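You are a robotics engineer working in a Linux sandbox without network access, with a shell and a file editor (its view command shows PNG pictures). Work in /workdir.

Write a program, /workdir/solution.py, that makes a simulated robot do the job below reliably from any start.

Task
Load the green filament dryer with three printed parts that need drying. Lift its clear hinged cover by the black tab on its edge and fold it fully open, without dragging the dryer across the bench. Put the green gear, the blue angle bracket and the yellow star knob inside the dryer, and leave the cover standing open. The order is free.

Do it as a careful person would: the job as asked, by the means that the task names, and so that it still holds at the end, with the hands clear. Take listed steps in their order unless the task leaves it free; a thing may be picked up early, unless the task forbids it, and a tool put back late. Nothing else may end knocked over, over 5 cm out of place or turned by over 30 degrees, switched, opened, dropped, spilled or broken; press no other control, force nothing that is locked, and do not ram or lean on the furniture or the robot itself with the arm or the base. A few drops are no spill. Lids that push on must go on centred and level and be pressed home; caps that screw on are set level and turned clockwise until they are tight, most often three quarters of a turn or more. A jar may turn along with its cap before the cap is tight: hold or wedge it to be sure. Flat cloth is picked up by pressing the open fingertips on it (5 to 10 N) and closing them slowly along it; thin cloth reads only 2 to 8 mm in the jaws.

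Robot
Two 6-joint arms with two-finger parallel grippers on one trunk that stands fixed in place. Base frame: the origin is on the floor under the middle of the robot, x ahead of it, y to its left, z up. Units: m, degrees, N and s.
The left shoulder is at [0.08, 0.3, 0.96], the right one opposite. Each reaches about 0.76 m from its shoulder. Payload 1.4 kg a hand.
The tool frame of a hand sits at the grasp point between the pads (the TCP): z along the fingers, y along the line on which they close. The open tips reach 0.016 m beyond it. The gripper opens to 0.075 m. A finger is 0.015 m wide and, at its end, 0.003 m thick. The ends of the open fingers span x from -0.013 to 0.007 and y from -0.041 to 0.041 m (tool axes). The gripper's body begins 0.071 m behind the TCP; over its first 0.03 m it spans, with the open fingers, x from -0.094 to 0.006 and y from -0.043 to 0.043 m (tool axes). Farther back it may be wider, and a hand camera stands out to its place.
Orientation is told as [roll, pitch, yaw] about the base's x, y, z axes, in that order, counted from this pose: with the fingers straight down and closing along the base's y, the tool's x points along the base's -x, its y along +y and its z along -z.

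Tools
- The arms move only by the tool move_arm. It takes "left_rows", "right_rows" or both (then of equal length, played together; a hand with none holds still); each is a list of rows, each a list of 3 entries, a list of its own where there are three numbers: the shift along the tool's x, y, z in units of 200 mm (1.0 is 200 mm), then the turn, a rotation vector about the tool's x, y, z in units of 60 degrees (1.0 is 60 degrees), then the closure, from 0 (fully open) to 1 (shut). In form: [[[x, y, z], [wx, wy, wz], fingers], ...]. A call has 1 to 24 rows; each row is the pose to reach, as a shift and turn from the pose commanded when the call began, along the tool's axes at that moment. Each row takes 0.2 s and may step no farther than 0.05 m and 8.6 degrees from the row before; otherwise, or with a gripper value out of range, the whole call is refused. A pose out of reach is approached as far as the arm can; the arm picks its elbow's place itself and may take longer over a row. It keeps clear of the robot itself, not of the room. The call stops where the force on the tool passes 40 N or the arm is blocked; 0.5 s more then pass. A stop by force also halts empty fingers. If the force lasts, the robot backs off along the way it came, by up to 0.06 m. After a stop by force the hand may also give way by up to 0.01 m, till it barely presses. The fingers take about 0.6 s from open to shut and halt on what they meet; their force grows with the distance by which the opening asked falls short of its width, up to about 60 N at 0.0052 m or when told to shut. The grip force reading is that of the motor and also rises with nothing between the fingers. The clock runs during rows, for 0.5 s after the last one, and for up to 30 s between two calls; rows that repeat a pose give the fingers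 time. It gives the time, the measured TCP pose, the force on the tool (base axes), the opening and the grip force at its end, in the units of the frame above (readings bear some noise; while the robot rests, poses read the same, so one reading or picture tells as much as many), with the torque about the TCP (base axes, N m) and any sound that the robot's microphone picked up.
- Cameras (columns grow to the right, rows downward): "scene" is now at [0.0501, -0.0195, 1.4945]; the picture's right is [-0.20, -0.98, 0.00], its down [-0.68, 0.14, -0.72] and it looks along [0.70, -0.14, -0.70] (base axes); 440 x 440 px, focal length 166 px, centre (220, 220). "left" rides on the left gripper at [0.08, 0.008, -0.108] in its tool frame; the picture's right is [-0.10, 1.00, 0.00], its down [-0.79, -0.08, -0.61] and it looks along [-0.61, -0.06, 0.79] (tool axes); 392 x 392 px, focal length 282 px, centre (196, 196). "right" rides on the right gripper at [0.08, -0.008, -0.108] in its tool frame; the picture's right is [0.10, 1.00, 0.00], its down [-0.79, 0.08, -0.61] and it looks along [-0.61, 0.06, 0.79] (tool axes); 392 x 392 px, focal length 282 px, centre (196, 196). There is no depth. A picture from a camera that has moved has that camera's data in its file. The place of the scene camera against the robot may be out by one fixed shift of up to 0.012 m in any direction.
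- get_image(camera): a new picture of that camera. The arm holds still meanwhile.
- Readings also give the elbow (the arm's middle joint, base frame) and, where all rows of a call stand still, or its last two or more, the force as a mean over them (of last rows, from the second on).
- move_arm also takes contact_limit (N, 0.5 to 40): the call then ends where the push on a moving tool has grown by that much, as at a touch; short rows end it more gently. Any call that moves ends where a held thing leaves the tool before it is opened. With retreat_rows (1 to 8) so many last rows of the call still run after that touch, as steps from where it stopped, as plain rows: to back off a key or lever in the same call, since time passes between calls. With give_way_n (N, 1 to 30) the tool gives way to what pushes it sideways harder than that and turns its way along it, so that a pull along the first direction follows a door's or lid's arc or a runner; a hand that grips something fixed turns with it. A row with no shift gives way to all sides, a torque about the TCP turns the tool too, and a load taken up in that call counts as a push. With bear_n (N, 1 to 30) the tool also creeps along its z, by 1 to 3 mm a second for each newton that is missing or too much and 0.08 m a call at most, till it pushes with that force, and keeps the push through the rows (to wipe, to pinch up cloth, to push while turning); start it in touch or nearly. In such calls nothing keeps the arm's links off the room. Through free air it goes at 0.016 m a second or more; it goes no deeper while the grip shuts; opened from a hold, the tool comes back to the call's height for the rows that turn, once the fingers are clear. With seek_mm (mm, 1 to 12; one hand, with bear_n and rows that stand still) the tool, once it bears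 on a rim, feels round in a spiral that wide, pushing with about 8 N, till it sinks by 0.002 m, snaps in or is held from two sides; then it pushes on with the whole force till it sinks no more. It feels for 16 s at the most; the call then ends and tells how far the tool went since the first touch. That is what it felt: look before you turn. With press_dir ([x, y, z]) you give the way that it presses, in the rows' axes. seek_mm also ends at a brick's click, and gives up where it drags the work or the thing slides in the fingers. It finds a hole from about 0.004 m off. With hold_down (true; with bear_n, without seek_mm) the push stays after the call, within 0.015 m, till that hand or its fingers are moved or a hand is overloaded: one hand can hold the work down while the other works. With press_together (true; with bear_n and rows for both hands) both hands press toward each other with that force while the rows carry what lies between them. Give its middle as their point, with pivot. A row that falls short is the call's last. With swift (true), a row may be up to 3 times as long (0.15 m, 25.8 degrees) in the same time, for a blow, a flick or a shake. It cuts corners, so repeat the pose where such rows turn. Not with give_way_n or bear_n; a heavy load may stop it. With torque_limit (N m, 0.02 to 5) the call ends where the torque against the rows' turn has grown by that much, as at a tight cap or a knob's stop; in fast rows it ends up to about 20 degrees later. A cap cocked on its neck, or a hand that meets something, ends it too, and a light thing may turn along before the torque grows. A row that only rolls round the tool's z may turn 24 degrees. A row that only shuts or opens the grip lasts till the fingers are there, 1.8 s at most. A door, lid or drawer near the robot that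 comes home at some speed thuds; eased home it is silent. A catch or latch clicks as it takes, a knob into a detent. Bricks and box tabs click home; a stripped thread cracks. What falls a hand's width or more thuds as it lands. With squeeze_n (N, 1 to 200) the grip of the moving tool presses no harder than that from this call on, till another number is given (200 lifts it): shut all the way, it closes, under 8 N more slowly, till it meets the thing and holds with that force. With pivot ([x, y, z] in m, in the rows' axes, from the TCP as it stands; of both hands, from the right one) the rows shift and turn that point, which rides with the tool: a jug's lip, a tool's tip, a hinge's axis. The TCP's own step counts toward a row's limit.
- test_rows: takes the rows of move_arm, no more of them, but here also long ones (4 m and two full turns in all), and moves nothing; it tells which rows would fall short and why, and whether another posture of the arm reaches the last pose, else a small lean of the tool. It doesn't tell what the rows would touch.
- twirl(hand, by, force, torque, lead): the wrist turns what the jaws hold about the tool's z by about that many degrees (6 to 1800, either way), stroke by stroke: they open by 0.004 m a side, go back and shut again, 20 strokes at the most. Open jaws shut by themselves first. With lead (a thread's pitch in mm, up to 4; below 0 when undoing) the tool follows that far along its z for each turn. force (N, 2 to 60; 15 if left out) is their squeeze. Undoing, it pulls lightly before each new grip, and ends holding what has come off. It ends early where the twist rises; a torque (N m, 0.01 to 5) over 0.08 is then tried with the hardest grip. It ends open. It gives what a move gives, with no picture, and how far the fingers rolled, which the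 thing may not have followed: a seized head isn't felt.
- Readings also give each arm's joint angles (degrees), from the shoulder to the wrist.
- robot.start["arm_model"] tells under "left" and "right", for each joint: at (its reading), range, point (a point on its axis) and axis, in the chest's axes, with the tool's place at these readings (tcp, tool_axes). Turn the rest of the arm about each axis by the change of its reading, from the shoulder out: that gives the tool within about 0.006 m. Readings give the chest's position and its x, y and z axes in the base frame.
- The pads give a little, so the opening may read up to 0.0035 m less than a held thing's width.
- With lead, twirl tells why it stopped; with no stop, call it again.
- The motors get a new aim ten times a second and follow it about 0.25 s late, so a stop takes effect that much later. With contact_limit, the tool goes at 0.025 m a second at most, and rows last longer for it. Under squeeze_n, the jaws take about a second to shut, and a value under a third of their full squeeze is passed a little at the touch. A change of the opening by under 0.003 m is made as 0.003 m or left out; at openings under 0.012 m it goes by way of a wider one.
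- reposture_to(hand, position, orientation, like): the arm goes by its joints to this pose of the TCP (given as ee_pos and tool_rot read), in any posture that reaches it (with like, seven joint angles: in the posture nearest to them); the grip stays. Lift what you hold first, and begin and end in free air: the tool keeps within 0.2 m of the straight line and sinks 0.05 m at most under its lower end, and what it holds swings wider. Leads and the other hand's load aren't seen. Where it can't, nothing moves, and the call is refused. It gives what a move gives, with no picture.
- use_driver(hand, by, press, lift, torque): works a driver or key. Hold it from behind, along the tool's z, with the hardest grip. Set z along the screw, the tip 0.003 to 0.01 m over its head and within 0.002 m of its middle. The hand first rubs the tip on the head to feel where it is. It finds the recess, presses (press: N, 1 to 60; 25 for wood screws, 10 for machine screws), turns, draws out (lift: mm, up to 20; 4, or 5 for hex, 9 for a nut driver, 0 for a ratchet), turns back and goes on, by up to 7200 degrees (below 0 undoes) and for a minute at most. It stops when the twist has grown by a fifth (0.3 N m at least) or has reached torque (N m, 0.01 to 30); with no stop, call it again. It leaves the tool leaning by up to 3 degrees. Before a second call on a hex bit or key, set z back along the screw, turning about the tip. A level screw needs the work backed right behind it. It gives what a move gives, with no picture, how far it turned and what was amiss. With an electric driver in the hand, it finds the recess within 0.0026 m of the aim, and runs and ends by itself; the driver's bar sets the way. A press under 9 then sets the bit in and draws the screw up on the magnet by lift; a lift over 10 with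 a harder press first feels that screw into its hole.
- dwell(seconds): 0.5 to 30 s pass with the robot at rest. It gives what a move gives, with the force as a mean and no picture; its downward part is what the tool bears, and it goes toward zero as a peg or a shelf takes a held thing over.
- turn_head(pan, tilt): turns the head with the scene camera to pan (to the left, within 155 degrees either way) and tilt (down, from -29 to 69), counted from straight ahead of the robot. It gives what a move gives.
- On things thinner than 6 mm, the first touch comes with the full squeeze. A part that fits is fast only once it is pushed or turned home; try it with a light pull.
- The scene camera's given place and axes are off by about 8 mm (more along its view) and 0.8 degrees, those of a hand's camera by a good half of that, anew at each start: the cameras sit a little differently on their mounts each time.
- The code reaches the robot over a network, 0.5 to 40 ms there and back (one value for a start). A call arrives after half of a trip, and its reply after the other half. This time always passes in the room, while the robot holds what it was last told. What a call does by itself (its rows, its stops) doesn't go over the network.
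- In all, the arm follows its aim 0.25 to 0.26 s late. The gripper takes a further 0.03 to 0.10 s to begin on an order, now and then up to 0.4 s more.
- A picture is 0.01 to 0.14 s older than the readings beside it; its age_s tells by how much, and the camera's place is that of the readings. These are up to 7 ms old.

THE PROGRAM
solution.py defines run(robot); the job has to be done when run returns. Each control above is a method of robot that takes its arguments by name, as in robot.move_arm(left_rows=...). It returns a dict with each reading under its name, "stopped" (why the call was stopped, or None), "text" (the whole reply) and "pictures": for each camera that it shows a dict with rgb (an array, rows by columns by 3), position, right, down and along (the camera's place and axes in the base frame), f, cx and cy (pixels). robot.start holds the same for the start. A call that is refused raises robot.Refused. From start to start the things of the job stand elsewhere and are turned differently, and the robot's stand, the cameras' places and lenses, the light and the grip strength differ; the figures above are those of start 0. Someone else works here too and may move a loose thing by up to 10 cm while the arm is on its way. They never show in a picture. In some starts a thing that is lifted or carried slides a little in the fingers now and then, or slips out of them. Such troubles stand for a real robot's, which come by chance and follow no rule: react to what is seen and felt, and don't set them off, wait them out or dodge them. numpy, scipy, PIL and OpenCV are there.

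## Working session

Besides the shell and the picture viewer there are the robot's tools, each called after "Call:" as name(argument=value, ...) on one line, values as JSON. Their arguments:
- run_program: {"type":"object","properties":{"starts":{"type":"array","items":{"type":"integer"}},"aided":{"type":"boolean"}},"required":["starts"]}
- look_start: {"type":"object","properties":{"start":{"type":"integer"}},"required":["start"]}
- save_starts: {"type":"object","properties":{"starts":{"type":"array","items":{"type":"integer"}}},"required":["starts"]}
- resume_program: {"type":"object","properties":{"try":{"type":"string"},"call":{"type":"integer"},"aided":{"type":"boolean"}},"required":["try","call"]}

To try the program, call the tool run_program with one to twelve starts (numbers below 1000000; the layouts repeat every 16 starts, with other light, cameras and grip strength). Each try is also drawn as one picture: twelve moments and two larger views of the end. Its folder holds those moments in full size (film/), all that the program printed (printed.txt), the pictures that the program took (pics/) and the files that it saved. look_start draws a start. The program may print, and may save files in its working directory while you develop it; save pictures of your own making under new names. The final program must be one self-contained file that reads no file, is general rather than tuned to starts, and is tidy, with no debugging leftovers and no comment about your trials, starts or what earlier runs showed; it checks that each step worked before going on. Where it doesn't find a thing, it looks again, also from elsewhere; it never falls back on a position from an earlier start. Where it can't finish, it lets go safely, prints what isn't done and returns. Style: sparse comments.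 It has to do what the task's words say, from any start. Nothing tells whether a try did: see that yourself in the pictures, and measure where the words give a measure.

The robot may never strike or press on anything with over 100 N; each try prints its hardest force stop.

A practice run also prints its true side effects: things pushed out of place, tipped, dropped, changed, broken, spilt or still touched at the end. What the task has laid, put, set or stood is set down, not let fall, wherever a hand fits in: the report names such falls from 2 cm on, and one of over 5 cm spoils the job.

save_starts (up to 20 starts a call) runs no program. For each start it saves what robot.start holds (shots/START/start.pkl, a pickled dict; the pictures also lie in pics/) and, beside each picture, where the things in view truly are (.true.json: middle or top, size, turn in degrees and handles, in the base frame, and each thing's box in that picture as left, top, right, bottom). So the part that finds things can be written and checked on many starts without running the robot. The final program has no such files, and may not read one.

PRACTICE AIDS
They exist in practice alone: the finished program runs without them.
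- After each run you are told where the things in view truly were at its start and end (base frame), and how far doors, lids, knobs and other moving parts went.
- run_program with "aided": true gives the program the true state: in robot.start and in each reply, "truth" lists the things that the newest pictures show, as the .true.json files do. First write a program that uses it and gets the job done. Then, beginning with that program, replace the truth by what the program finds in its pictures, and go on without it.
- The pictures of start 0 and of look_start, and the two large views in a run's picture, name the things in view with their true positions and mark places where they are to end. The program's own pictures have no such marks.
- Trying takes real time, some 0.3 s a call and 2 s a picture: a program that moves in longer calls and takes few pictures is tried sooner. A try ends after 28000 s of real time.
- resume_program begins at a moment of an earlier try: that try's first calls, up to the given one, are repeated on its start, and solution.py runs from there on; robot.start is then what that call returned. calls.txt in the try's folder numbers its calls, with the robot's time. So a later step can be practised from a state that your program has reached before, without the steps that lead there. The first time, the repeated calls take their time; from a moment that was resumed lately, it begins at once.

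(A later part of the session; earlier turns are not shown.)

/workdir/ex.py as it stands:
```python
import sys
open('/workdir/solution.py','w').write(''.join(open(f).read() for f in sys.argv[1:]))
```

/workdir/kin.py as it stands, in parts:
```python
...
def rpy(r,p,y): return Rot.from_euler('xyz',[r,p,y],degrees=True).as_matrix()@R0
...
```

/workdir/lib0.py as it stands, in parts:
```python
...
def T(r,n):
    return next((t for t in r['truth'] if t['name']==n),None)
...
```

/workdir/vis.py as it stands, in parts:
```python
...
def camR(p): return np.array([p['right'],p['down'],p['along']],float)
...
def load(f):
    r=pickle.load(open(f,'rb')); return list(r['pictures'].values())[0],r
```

View /workdir/pics/m.png

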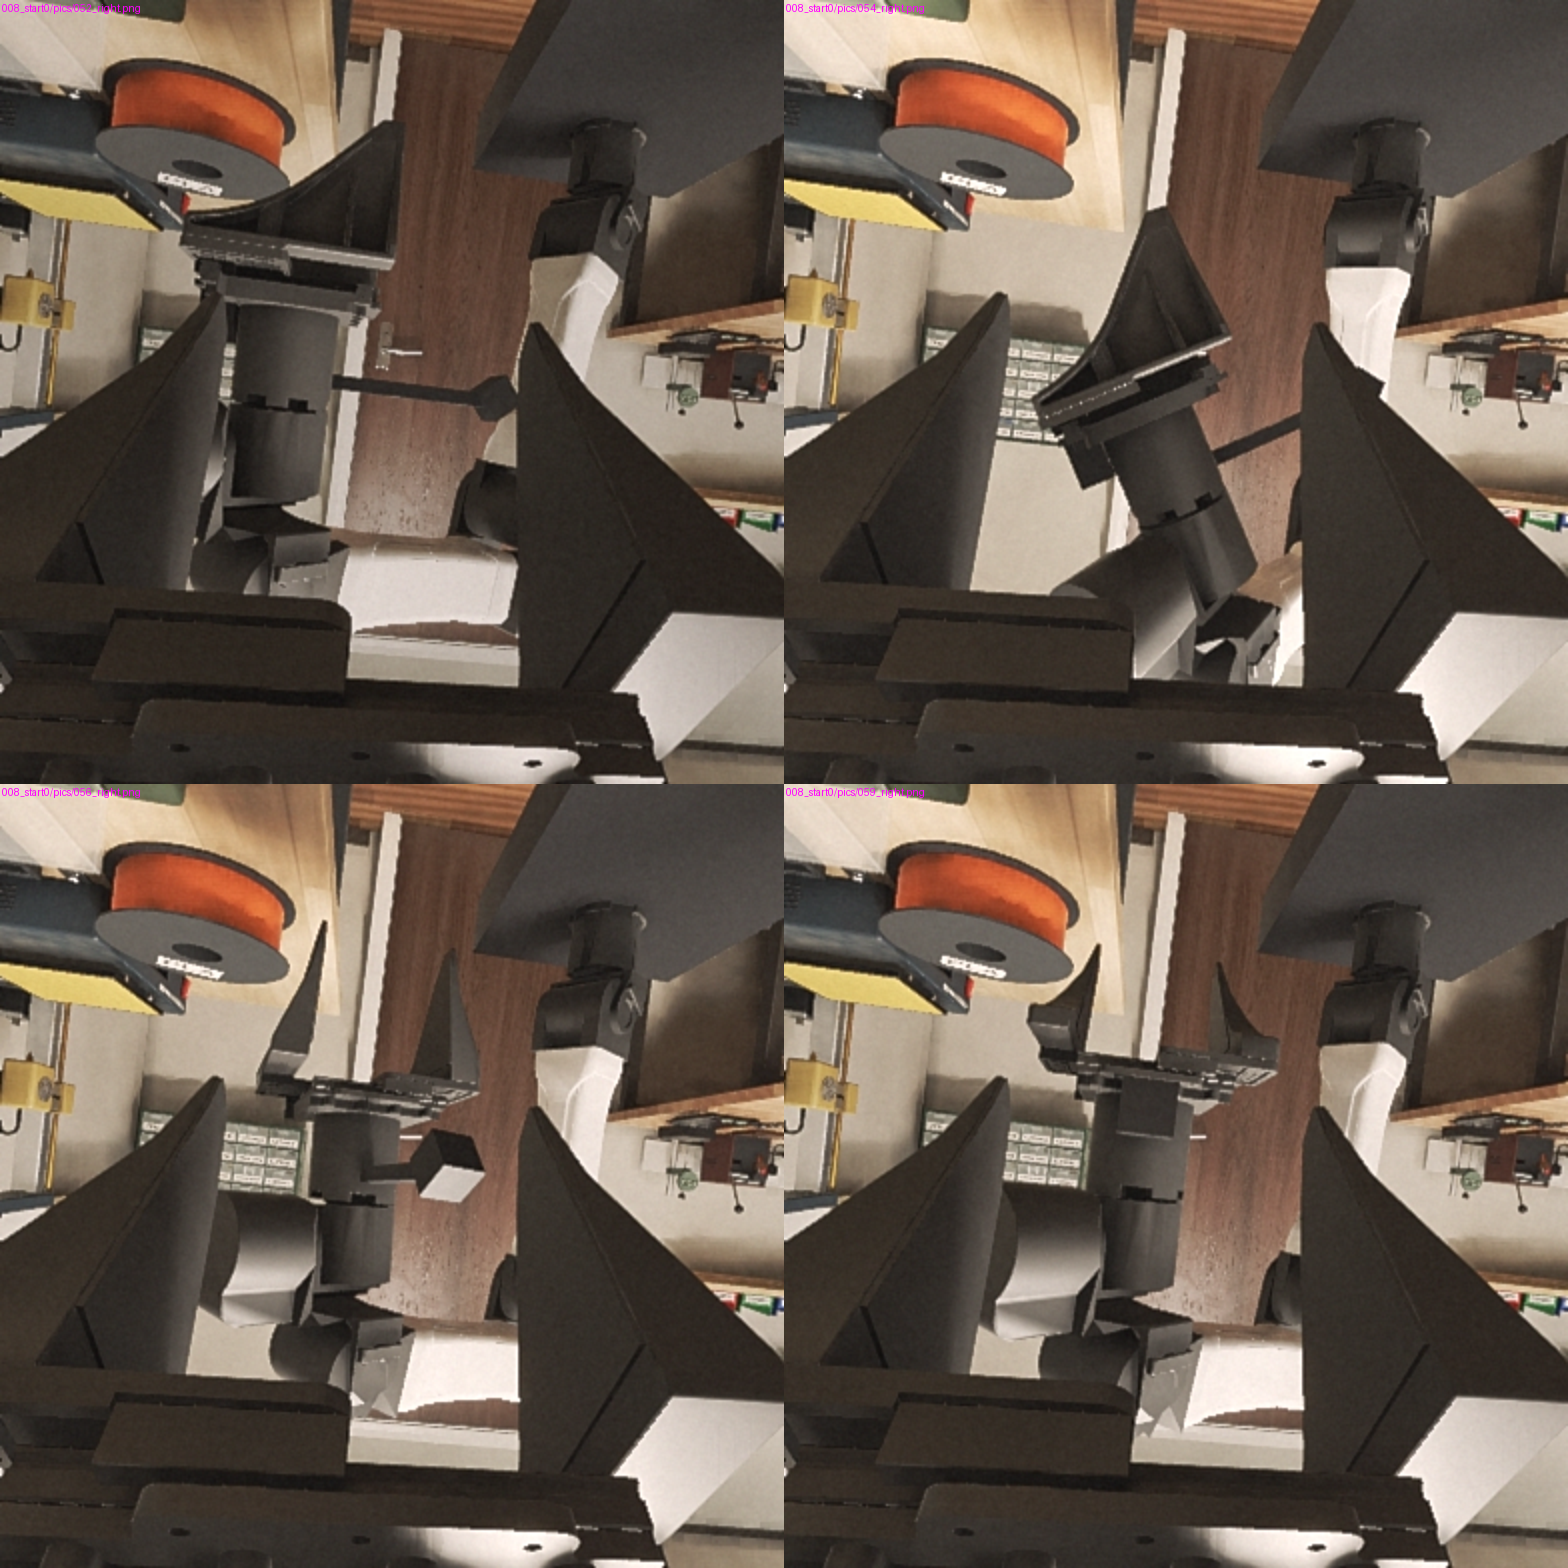

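```bash
cd /workdir; cat > shape.py <<'E'
from vis import *
from kin import rpy
def bp(name,pix,axis,val):
    p,r=load(f'runs/008_start0/{name}.pkl')
    import glob
    P=np.array(POSE[name][0]); R=rpy(*POSE[name][1])
    o=R.T@(p['position']-P)
    for u,v in pix:
        d=R.T@(camR(p).T@np.array([(u/2-p['cx'])/p['f'],(v/2-p['cy'])/p['f'],1]))
        t=(val-o[axis])/d[axis]; print((u,v),((o+t*d)*1000).round(0),end='; ')
    print()
POSE={'g0':([0.27,0.1017,1.0008],(-0.4,-0.1,-0.2)),'g3':([0.272,0.1395,1.0],(0,0,-90)),'g2':([0.27,0.1,1.0046],(0,0,79.5))}
print('finger side'); bp('g0',[(388,121),(403,124),(340,160),(290,190),(240,207)],1,-0.042)
bp('g0',[(186,212),(181,243),(393,268),(398,235)],1,-0.058)
print('body'); bp('g0',[(197,280),(378,315),(240,305),(335,320),(232,400),(330,410),(228,497),(322,500),(333,383),(470,398),(490,375),(515,395),(490,420),(192,560),(345,545)],1,0.0)
print('front'); bp('g2',[(325,921-784),(455,951-784),(270,1050-784),(258,1085-784),(313,1050-784),(420,1070-784),(478,1085-784)],0,0.006)
bp('g2',[(415,1160-784),(485,1170-784),(455,1130-784),(420,1198-784),(465,1202-784)],0,0.08)
bp('g2',[(200,1310-784),(225,1190-784),(300,1335-784),(395,1280-784),(315,1290-784)],0,-0.044)
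print('back'); bp('g3',[(1098-784,945-784),(1213-784,963-784)],0,-0.003); bp('g3',[(1030-784,1010-784),(1075-784,1020-784),(1278-784,1045-784),(1278-784,1065-784),(1120-784,1082-784),(1175-784,1135-784)],0,-0.09)
E
python3 shape.py
```

```text
finger side
(388, 121) [ -5. -42.  14.]; (403, 124) [  3. -42.  13.]; (340, 160) [-28. -42.  -8.]; (290, 190) [-52. -42. -25.]; (240, 207) [-77. -42. -36.]; 
(186, 212) [-99. -58. -45.]; (181, 243) [-100.  -58.  -60.]; (393, 268) [  3. -58. -63.]; (398, 235) [  5. -58. -47.]; 
body
(197, 280) [-109.    0.  -70.]; (378, 315) [ -1.   0. -82.]; (240, 305) [-83.   0. -83.]; (335, 320) [-27.   0. -87.]; (232, 400) [ -84.    0. -139.]; (330, 410) [ -26.    0. -141.]; (228, 497) [ -82.    0. -198.]; (322, 500) [ -26.    0. -196.]; (333, 383) [ -25.    0. -124.]; (470, 398) [  58.    0. -127.]; (490, 375) [  69.    0. -112.]; (515, 395) [  86.    0. -123.]; (490, 420) [  72.    0. -139.]; (192, 560) [-101.    0. -238.]; (345, 545) [ -10.    0. -222.]; 
front
(325, 137) [  6. -41.  17.]; (455, 167) [ 6. 37. 13.]; (270, 266) [  6. -66. -58.]; (258, 301) [  6. -71. -78.]; (313, 266) [  6. -42. -55.]; (420, 286) [  6.  21. -59.]; (478, 301) [  6.  59. -64.]; 
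(415, 376) [  80.    3. -112.]; (485, 386) [  80.   37. -114.]; (455, 346) [ 80.  21. -97.]; (420, 414) [  80.    7. -129.]; (465, 418) [  80.   29. -130.]; 
(200, 526) [ -44.  -97. -220.]; (225, 406) [ -44.  -87. -142.]; (300, 551) [ -44.  -32. -236.]; (395, 496) [ -44.   30. -197.]; (315, 506) [ -44.  -25. -205.]; 
back
(314, 161) [-3. 48. 15.]; (429, 179) [ -3. -27.  11.]; 
(246, 226) [-90.  69. -50.]; (291, 236) [-90.  46. -53.]; (494, 261) [-90. -57. -56.]; (494, 281) [-90. -58. -66.]; (336, 298) [-90.  21. -81.]; (391, 351) [ -90.   -8. -105.]; 
```

```bash
cd /workdir; mkdir -p src; cat > src/a_arm.py <<'E'
"""Open the filament dryer by its tab and put the gear, the bracket and the knob in."""
import cv2
import numpy as np
from scipy.spatial.transform import Rotation

UP = np.array([0.0, 0.0, 1.0])
TOOL_DOWN = np.diag([-1.0, 1.0, -1.0])
JOINT_SPRING = np.array([80.0, 80.0, 80.0, 10.0, 10.0, 10.0])  # N m per radian


class Failed(Exception):
    pass


def vec(*values):
    return np.array(values, float)


def turn(axes, *degrees):
    angles = degrees if len(axes) > 1 else degrees[0]
    return Rotation.from_euler(axes, angles, degrees=True).as_matrix()


def rotvec(R):
    return Rotation.from_matrix(R).as_rotvec()


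def spin(w):
    return Rotation.from_rotvec(w).as_matrix()


def wrap(degrees, period=360.0):
    return (degrees + period / 2) % period - period / 2


def aim(yaw, lean, side=0.0):
    """Tool axes: fingers down, tipped away from the camera by lean, heading yaw."""
    return turn("xyz", side, -lean, yaw) @ TOOL_DOWN


class Pose:
    def __init__(self, p, R=None):
        self.p = np.array(p, float)
        self.R = np.eye(3) if R is None else R

    def __matmul__(self, other):
        return Pose(self.p + self.R @ other.p, self.R @ other.R)

    def __call__(self, points):
        return np.asarray(points, float) @ self.R.T + self.p

    def inv(self):
        return Pose(-self.R.T @ self.p, self.R.T)

    def shifted(self, d):
        return Pose(self.p + d, self.R)

    def yaw(self):
        return np.degrees(np.arctan2(self.R[1, 0], self.R[0, 0]))

    def gap_to(self, other):
        return np.linalg.norm(other.p - self.p), np.degrees(np.linalg.norm(rotvec(self.R.T @ other.R)))


def holding(point, place, R):
    """The tool pose with axes R that puts the tool's point at place."""
    return Pose(place - R @ point, R)


def line(a, b, step=0.03, angle=7.0):
    d, w = a.gap_to(b)
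    n = int(max(1, np.ceil(d / step), np.ceil(w / angle)))
    axis = rotvec(a.R.T @ b.R)
    return [Pose(a.p + (b.p - a.p) * k / n, a.R @ spin(axis * k / n)) for k in range(1, n + 1)]


class Chain:
    """An arm as heading, three pitches, a side swing and a roll (degrees)."""

    def __init__(self, model, chest):
        at, limit = np.array(model["at"]), np.array(model["range"])
        point, axis = np.array(model["point"]), np.array(model["axis"])
        self.base = np.array(chest) + vec(point[0, 0], point[0, 1], point[1, 2])
        self.out = np.linalg.norm((point[1] - point[0])[:2])
        wrist = point[5] + axis[5] * ((point[6] - point[5]) @ axis[5])
        links = np.diff([point[1], point[3], point[4], wrist], axis=0)
        self.length = np.linalg.norm(links, axis=1)
        self.tcp = np.array(model["tool_axes"]) @ (model["tcp"] - wrist) * vec(1, 0, 1)
        bend = np.degrees(np.arccos(links[0] @ links[1] / self.length[0] / self.length[1]))
        self.low = vec(-140, limit[1, 0], 0, limit[4, 0] + at[3] - bend, -85, -108)
        self.high = vec(140, limit[1, 1], limit[3, 1] - at[3] + bend, limit[4, 1] + at[3] - bend, 85, 108)

    def joints(self, pose):
        w = pose.p - pose.R @ self.tcp - self.base
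        heading = np.degrees(np.arctan2(w[1], w[0]))
        M = turn("z", -heading) @ pose.R @ TOOL_DOWN
        pitch = np.pi + np.arctan2(M[0, 2], M[2, 2])
        swing, roll = np.arcsin(np.clip(-M[1, 2], -1, 1)), np.arctan2(M[1, 0], M[1, 1])
        a, b, c = self.length
        r, z = np.hypot(w[0], w[1]) - self.out - c * np.sin(pitch), w[2] - c * np.cos(pitch)
        cos = (r * r + z * z - a * a - b * b) / (2 * a * b)
        if abs(cos) > 1:
            return None
        elbow = np.arccos(cos)
        shoulder = np.arctan2(r, z) - np.arctan2(b * np.sin(elbow), a + b * np.cos(elbow))
        return vec(heading, *np.degrees([shoulder, elbow, pitch - shoulder - elbow, swing, roll]))

    def slack(self, pose):
        """Degrees left to the nearest joint limit; a nearly straight elbow counts as one."""
        q = self.joints(pose)
        return -90.0 if q is None else min((q - self.low - vec(0, 0, 12, 0, 0, 0)).min(), (self.high - q).min())

    def frames(self, q):
        Z = turn("z", q[0])
        pitch = np.radians(np.cumsum(q[1:4]))
        links = self.length[:, None] * np.c_[np.sin(pitch), 0 * pitch, np.cos(pitch)]
        points = self.base + np.cumsum(np.r_[[[0, 0, 0], [self.out, 0, 0]], links], axis=0) @ Z.T
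        link = Z @ turn("y", q[1:4].sum() - 180)
        R = link @ turn("x", q[4]) @ turn("z", q[5]) @ TOOL_DOWN
        axes = np.array([UP, Z[:, 1], Z[:, 1], Z[:, 1], link[:, 0], -R[:, 2]])
        return Pose(points[4] + R @ self.tcp, R), points[[0, 1, 2, 3, 4, 4]], axes

    def pose(self, q):
        return self.frames(q)[0]

    def jacobian(self, q, point):
        pose, points, axes = self.frames(q)
        return np.cross(axes, pose(point) - points).T

    def loaded(self, pose, point, force):
        """The aim at which the springy joints exert force at the tool's point, held at pose."""
        q = self.joints(pose)
        return self.pose(q + np.degrees(self.jacobian(q, point).T @ force / JOINT_SPRING))

    def sweep(self, a, b, step=0.035, angle=7.5):
        """Poses from a to b with all joints turning evenly."""
        qa, qb = self.joints(a), self.joints(b)
        if qa is None or qb is None:
            return line(a, b, step, angle)
        fine = [self.pose(q) for q in np.linspace(qa, qb, 7)]
        d, w = np.max([u.gap_to(v) for u, v in zip(fine, fine[1:])], axis=0) * 6
        n = int(max(1, np.ceil(d / step), np.ceil(w / angle)))
        return [self.pose(q) for q in np.linspace(qa, qb, n + 1)[1:]]
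E
cat > src/b_hand.py <<'E'


class Hand:
    def __init__(self, robot, side):
        self.robot, self.side = robot, side
        self.sign = 1 if side == "left" else -1
        self.chain = Chain(robot.start["arm_model"][side], robot.start["chest position"])
        self.closure = 0.0
        self.read(robot.start)
        self.aim = self.pose

    def read(self, reply):
        key = self.side + "_"
        self.reply = reply
        self.pose = Pose(reply[key + "ee_pos"], turn("xyz", *reply[key + "tool_rot"]) @ TOOL_DOWN)
        self.gap = reply[key + "finger_gap"]

    def rows(self, poses):
        back = self.aim.inv()
        steps = [back @ pose for pose in poses]
        return [[(s.p / 0.2).tolist(), (np.degrees(rotvec(s.R)) / 60).tolist(), float(self.closure)] for s in steps]

    def follow(self, poses, **options):
        """Play the poses; False if the arm was stopped or fell short."""
        for k in range(0, len(poses), 24):
            part = poses[k:k + 24]
            self.read(self.robot.move_arm(**{self.side + "_rows": self.rows(part)}, **options))
            self.aim = part[-1]
            trace(self)
            if self.reply["stopped"] or any("out of reach" in key for key in self.reply):
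                self.aim = self.pose
                return False
        return True

    def straight(self, goal, step=0.03, **options):
        return self.follow(line(self.aim, goal, step), **options)

    def swing(self, goal, **options):
        return self.follow(self.chain.sweep(self.aim, goal), **options)

    def fingers(self, gap, **options):
        self.closure = float(np.clip(1 - gap / 0.075, 0, 1))
        return self.follow([self.aim] * 2, **options)
E
cat > dev.py <<'E'

import pickle
np.set_printoptions(precision=4,suppress=True,linewidth=200)
LOG=[]
VERBOSE=True
def trace(h):
    r=h.reply
    LOG.append((h.side,h.aim.p,h.aim.R,{k:v for k,v in r.items() if k not in('pictures','text')}))
    pickle.dump(LOG,open('log.pkl','wb'))
    oor=[v for k,v in r.items() if 'out of reach' in k]
    if VERBOSE: print(' ',h.side[0],r['clock'],h.aim.p.round(3),'e',((h.pose.p-h.aim.p)*1000).round(1),np.degrees(rotvec(h.pose.R@h.aim.R.T)).round(1),'F',r[h.side+'_wrist_force'],'gap',h.gap,r[h.side+'_grasp_force'],r['stopped'] or '',oor or '',[(k,v) for k,v in r.items() if 'sound' in k or 'hear' in k] or '')
def T(r,n):
    return next((t for t in r.get('truth',[]) if t['name']==n),None)
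def snap(h,name,cam=None):
    r=h.robot.get_image(camera=cam or h.side)
    r['state']={k:v for k,v in h.reply.items() if k not in('pictures','truth','text')}; r['side']=h.side
    pickle.dump(r,open(name+'.pkl','wb'))
    return r
E
cat > e5.py <<'E'
def run(robot):
    global VERBOSE
    VERBOSE=False
    L,Rr=Hand(robot,'left'),Hand(robot,'right')
    for h in (L,Rr):
        print(h.chain.joints(h.pose),h.chain.length,h.chain.tcp,h.chain.low,h.chain.high)
        h.straight(h.aim.shifted(vec(0,0,0.11)))
        h.swing(Pose([0.27,h.sign*0.36,1.12],aim(0,60))); snap(h,h.side+'_wall')
        h.swing(Pose([0.20,h.sign*0.52,1.05],aim(h.sign*45,25)))
    r=snap(L,'scene','scene')
    lid=T(r,'filament dryer lid'); piv=np.array(lid['pivot']); hd=np.array(lid['handles'][0])
    yaw=np.degrees(np.arctan2(piv[1]-hd[1],piv[0]-hd[0])); D=Pose(piv,turn('z',yaw))@Pose([-0.306,0,-0.071])
    for h in (L,Rr):
        h.swing(Pose([0.27,h.sign*0.30,1.08],aim(0,35)))
        for k,(p,y,l) in enumerate([((-0.06,0,0.19),0,25),((-0.05,0,0.125),0,40),((-0.01,0,0.105),0,40),((-0.02,h.sign*0.105,0.11),-h.sign*15,45),((0.05,h.sign*0.2,0.17),0,15)]):
            g=D@Pose(p,aim(y,l))
            if h.chain.slack(g)<0: print('skip',h.side,k); continue
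            h.swing(g); snap(h,f'{h.side}_d{k}')
        for n in (['plastic bracket','yellow knob'] if h is L else ['plastic gear']):
            t=T(r,n)
            for lean in (10,20,30,40):
                g=Pose(vec(*t['centre'][:2],1.01),aim(0,lean))
                if h.chain.slack(g)>2: break
            h.swing(g); snap(h,h.side+'_'+n.split()[1])
        h.swing(Pose([0.27,h.sign*0.30,1.08],aim(0,35)))
        h.swing(Pose([0.20,h.sign*0.52,1.05],aim(h.sign*45,25)))
E
python3 ex.py src/a_arm.py src/b_hand.py dev.py e5.py
python3 -c "
exec(open('src/a_arm.py').read())
import pickle
np.set_printoptions(precision=4,suppress=True)
for s in (0,4):
  d=pickle.load(open(f'shots/{s}/start.pkl','rb'))
  for side in('left','right'):
    c=Chain(d['arm_model'][side],d['chest position']); P=Pose(d[side+'_ee_pos'],turn('xyz',*d[side+'_tool_rot'])@TOOL_DOWN)
    q=c.joints(P); print(q,d[side+'_joint angles'],c.pose(q).gap_to(P),c.length,c.tcp,c.low,c.high)
for g in [Pose([0.27,-0.36,1.12],aim(0,60)),Pose([0.20,-0.52,1.05],aim(-45,25)),Pose([0.27,-0.30,1.08],aim(0,35))]: print(c.joints(g),c.slack(g),c.pose(c.joints(g)).gap_to(g))
"
```

```text
[  0.262    7.8432 104.5316  67.3238   0.4991  -0.162 ] [-0.3, 7.8, 0.0, 118.3, 53.6, 90.5, -0.2] (np.float64(1.2412670766236366e-16), np.float64(1.0024511633830652e-14)) [0.264  0.2522 0.074 ] [ 0.044  -0.      0.1663] [-140.      -88.        0.      -74.2365  -85.     -108.    ] [140.     118.     161.2365 101.7635  85.     108.    ]
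[ -0.1855   8.04   104.4997  67.359   -0.3997   0.1855] [-0.2, 8.0, 0.0, 118.4, 53.5, 90.4, -0.2] (np.float64(2.2887833992611187e-16), np.float64(1.1454367451001745e-14)) [0.264  0.2523 0.074 ] [ 0.044  -0.      0.1663] [-140.     -88.       0.     -74.228  -85.    -108.   ] [140.    118.    161.228 101.772  85.    108.   ]
[-12.4144  51.8448  38.2046  90.2788  -0.3773  12.1144] [12.4, 51.8, 0.0, 52.0, 76.5, 89.7, 12.1] (np.float64(1.6883057536160649e-16), np.float64(1.9518287214315002e-14)) [0.264  0.2523 0.074 ] [ 0.0439 -0.      0.1663] [-140.      -88.        0.      -74.2243  -85.     -108.    ] [140.     118.     161.2243 101.7757  85.     108.    ]
[ -0.3433   8.0335 104.529   67.1351  -0.3982   0.3433] [-0.3, 8.0, 0.0, 118.3, 53.4, 90.4, -0.3] (np.float64(5.551115123125783e-17), np.float64(6.502917073145242e-15)) [0.2639 0.2522 0.0739] [ 0.044  -0.      0.1663] [-140.      -88.        0.      -74.2377  -85.     -108.    ] [140.     118.     161.2377 101.7623  85.     108.    ]
[-34.4221 -44.8673 102.1139  67.7419  29.3111  18.9135] 34.02045878606751 (np.float64(5.551115123125783e-17), np.float64(1.3634923129939068e-14))
[-59.2124 -13.4815  87.3889  81.768    5.9557  12.9277] 19.99437120639898 (np.float64(0.0), np.float64(1.542213285137554e-14))
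[ -0.0761 -31.0164  93.7084  82.308    0.0437   0.0624] 19.45438351987947 (np.float64(5.551115123125783e-17), np.float64(8.653437726883158e-15))
```

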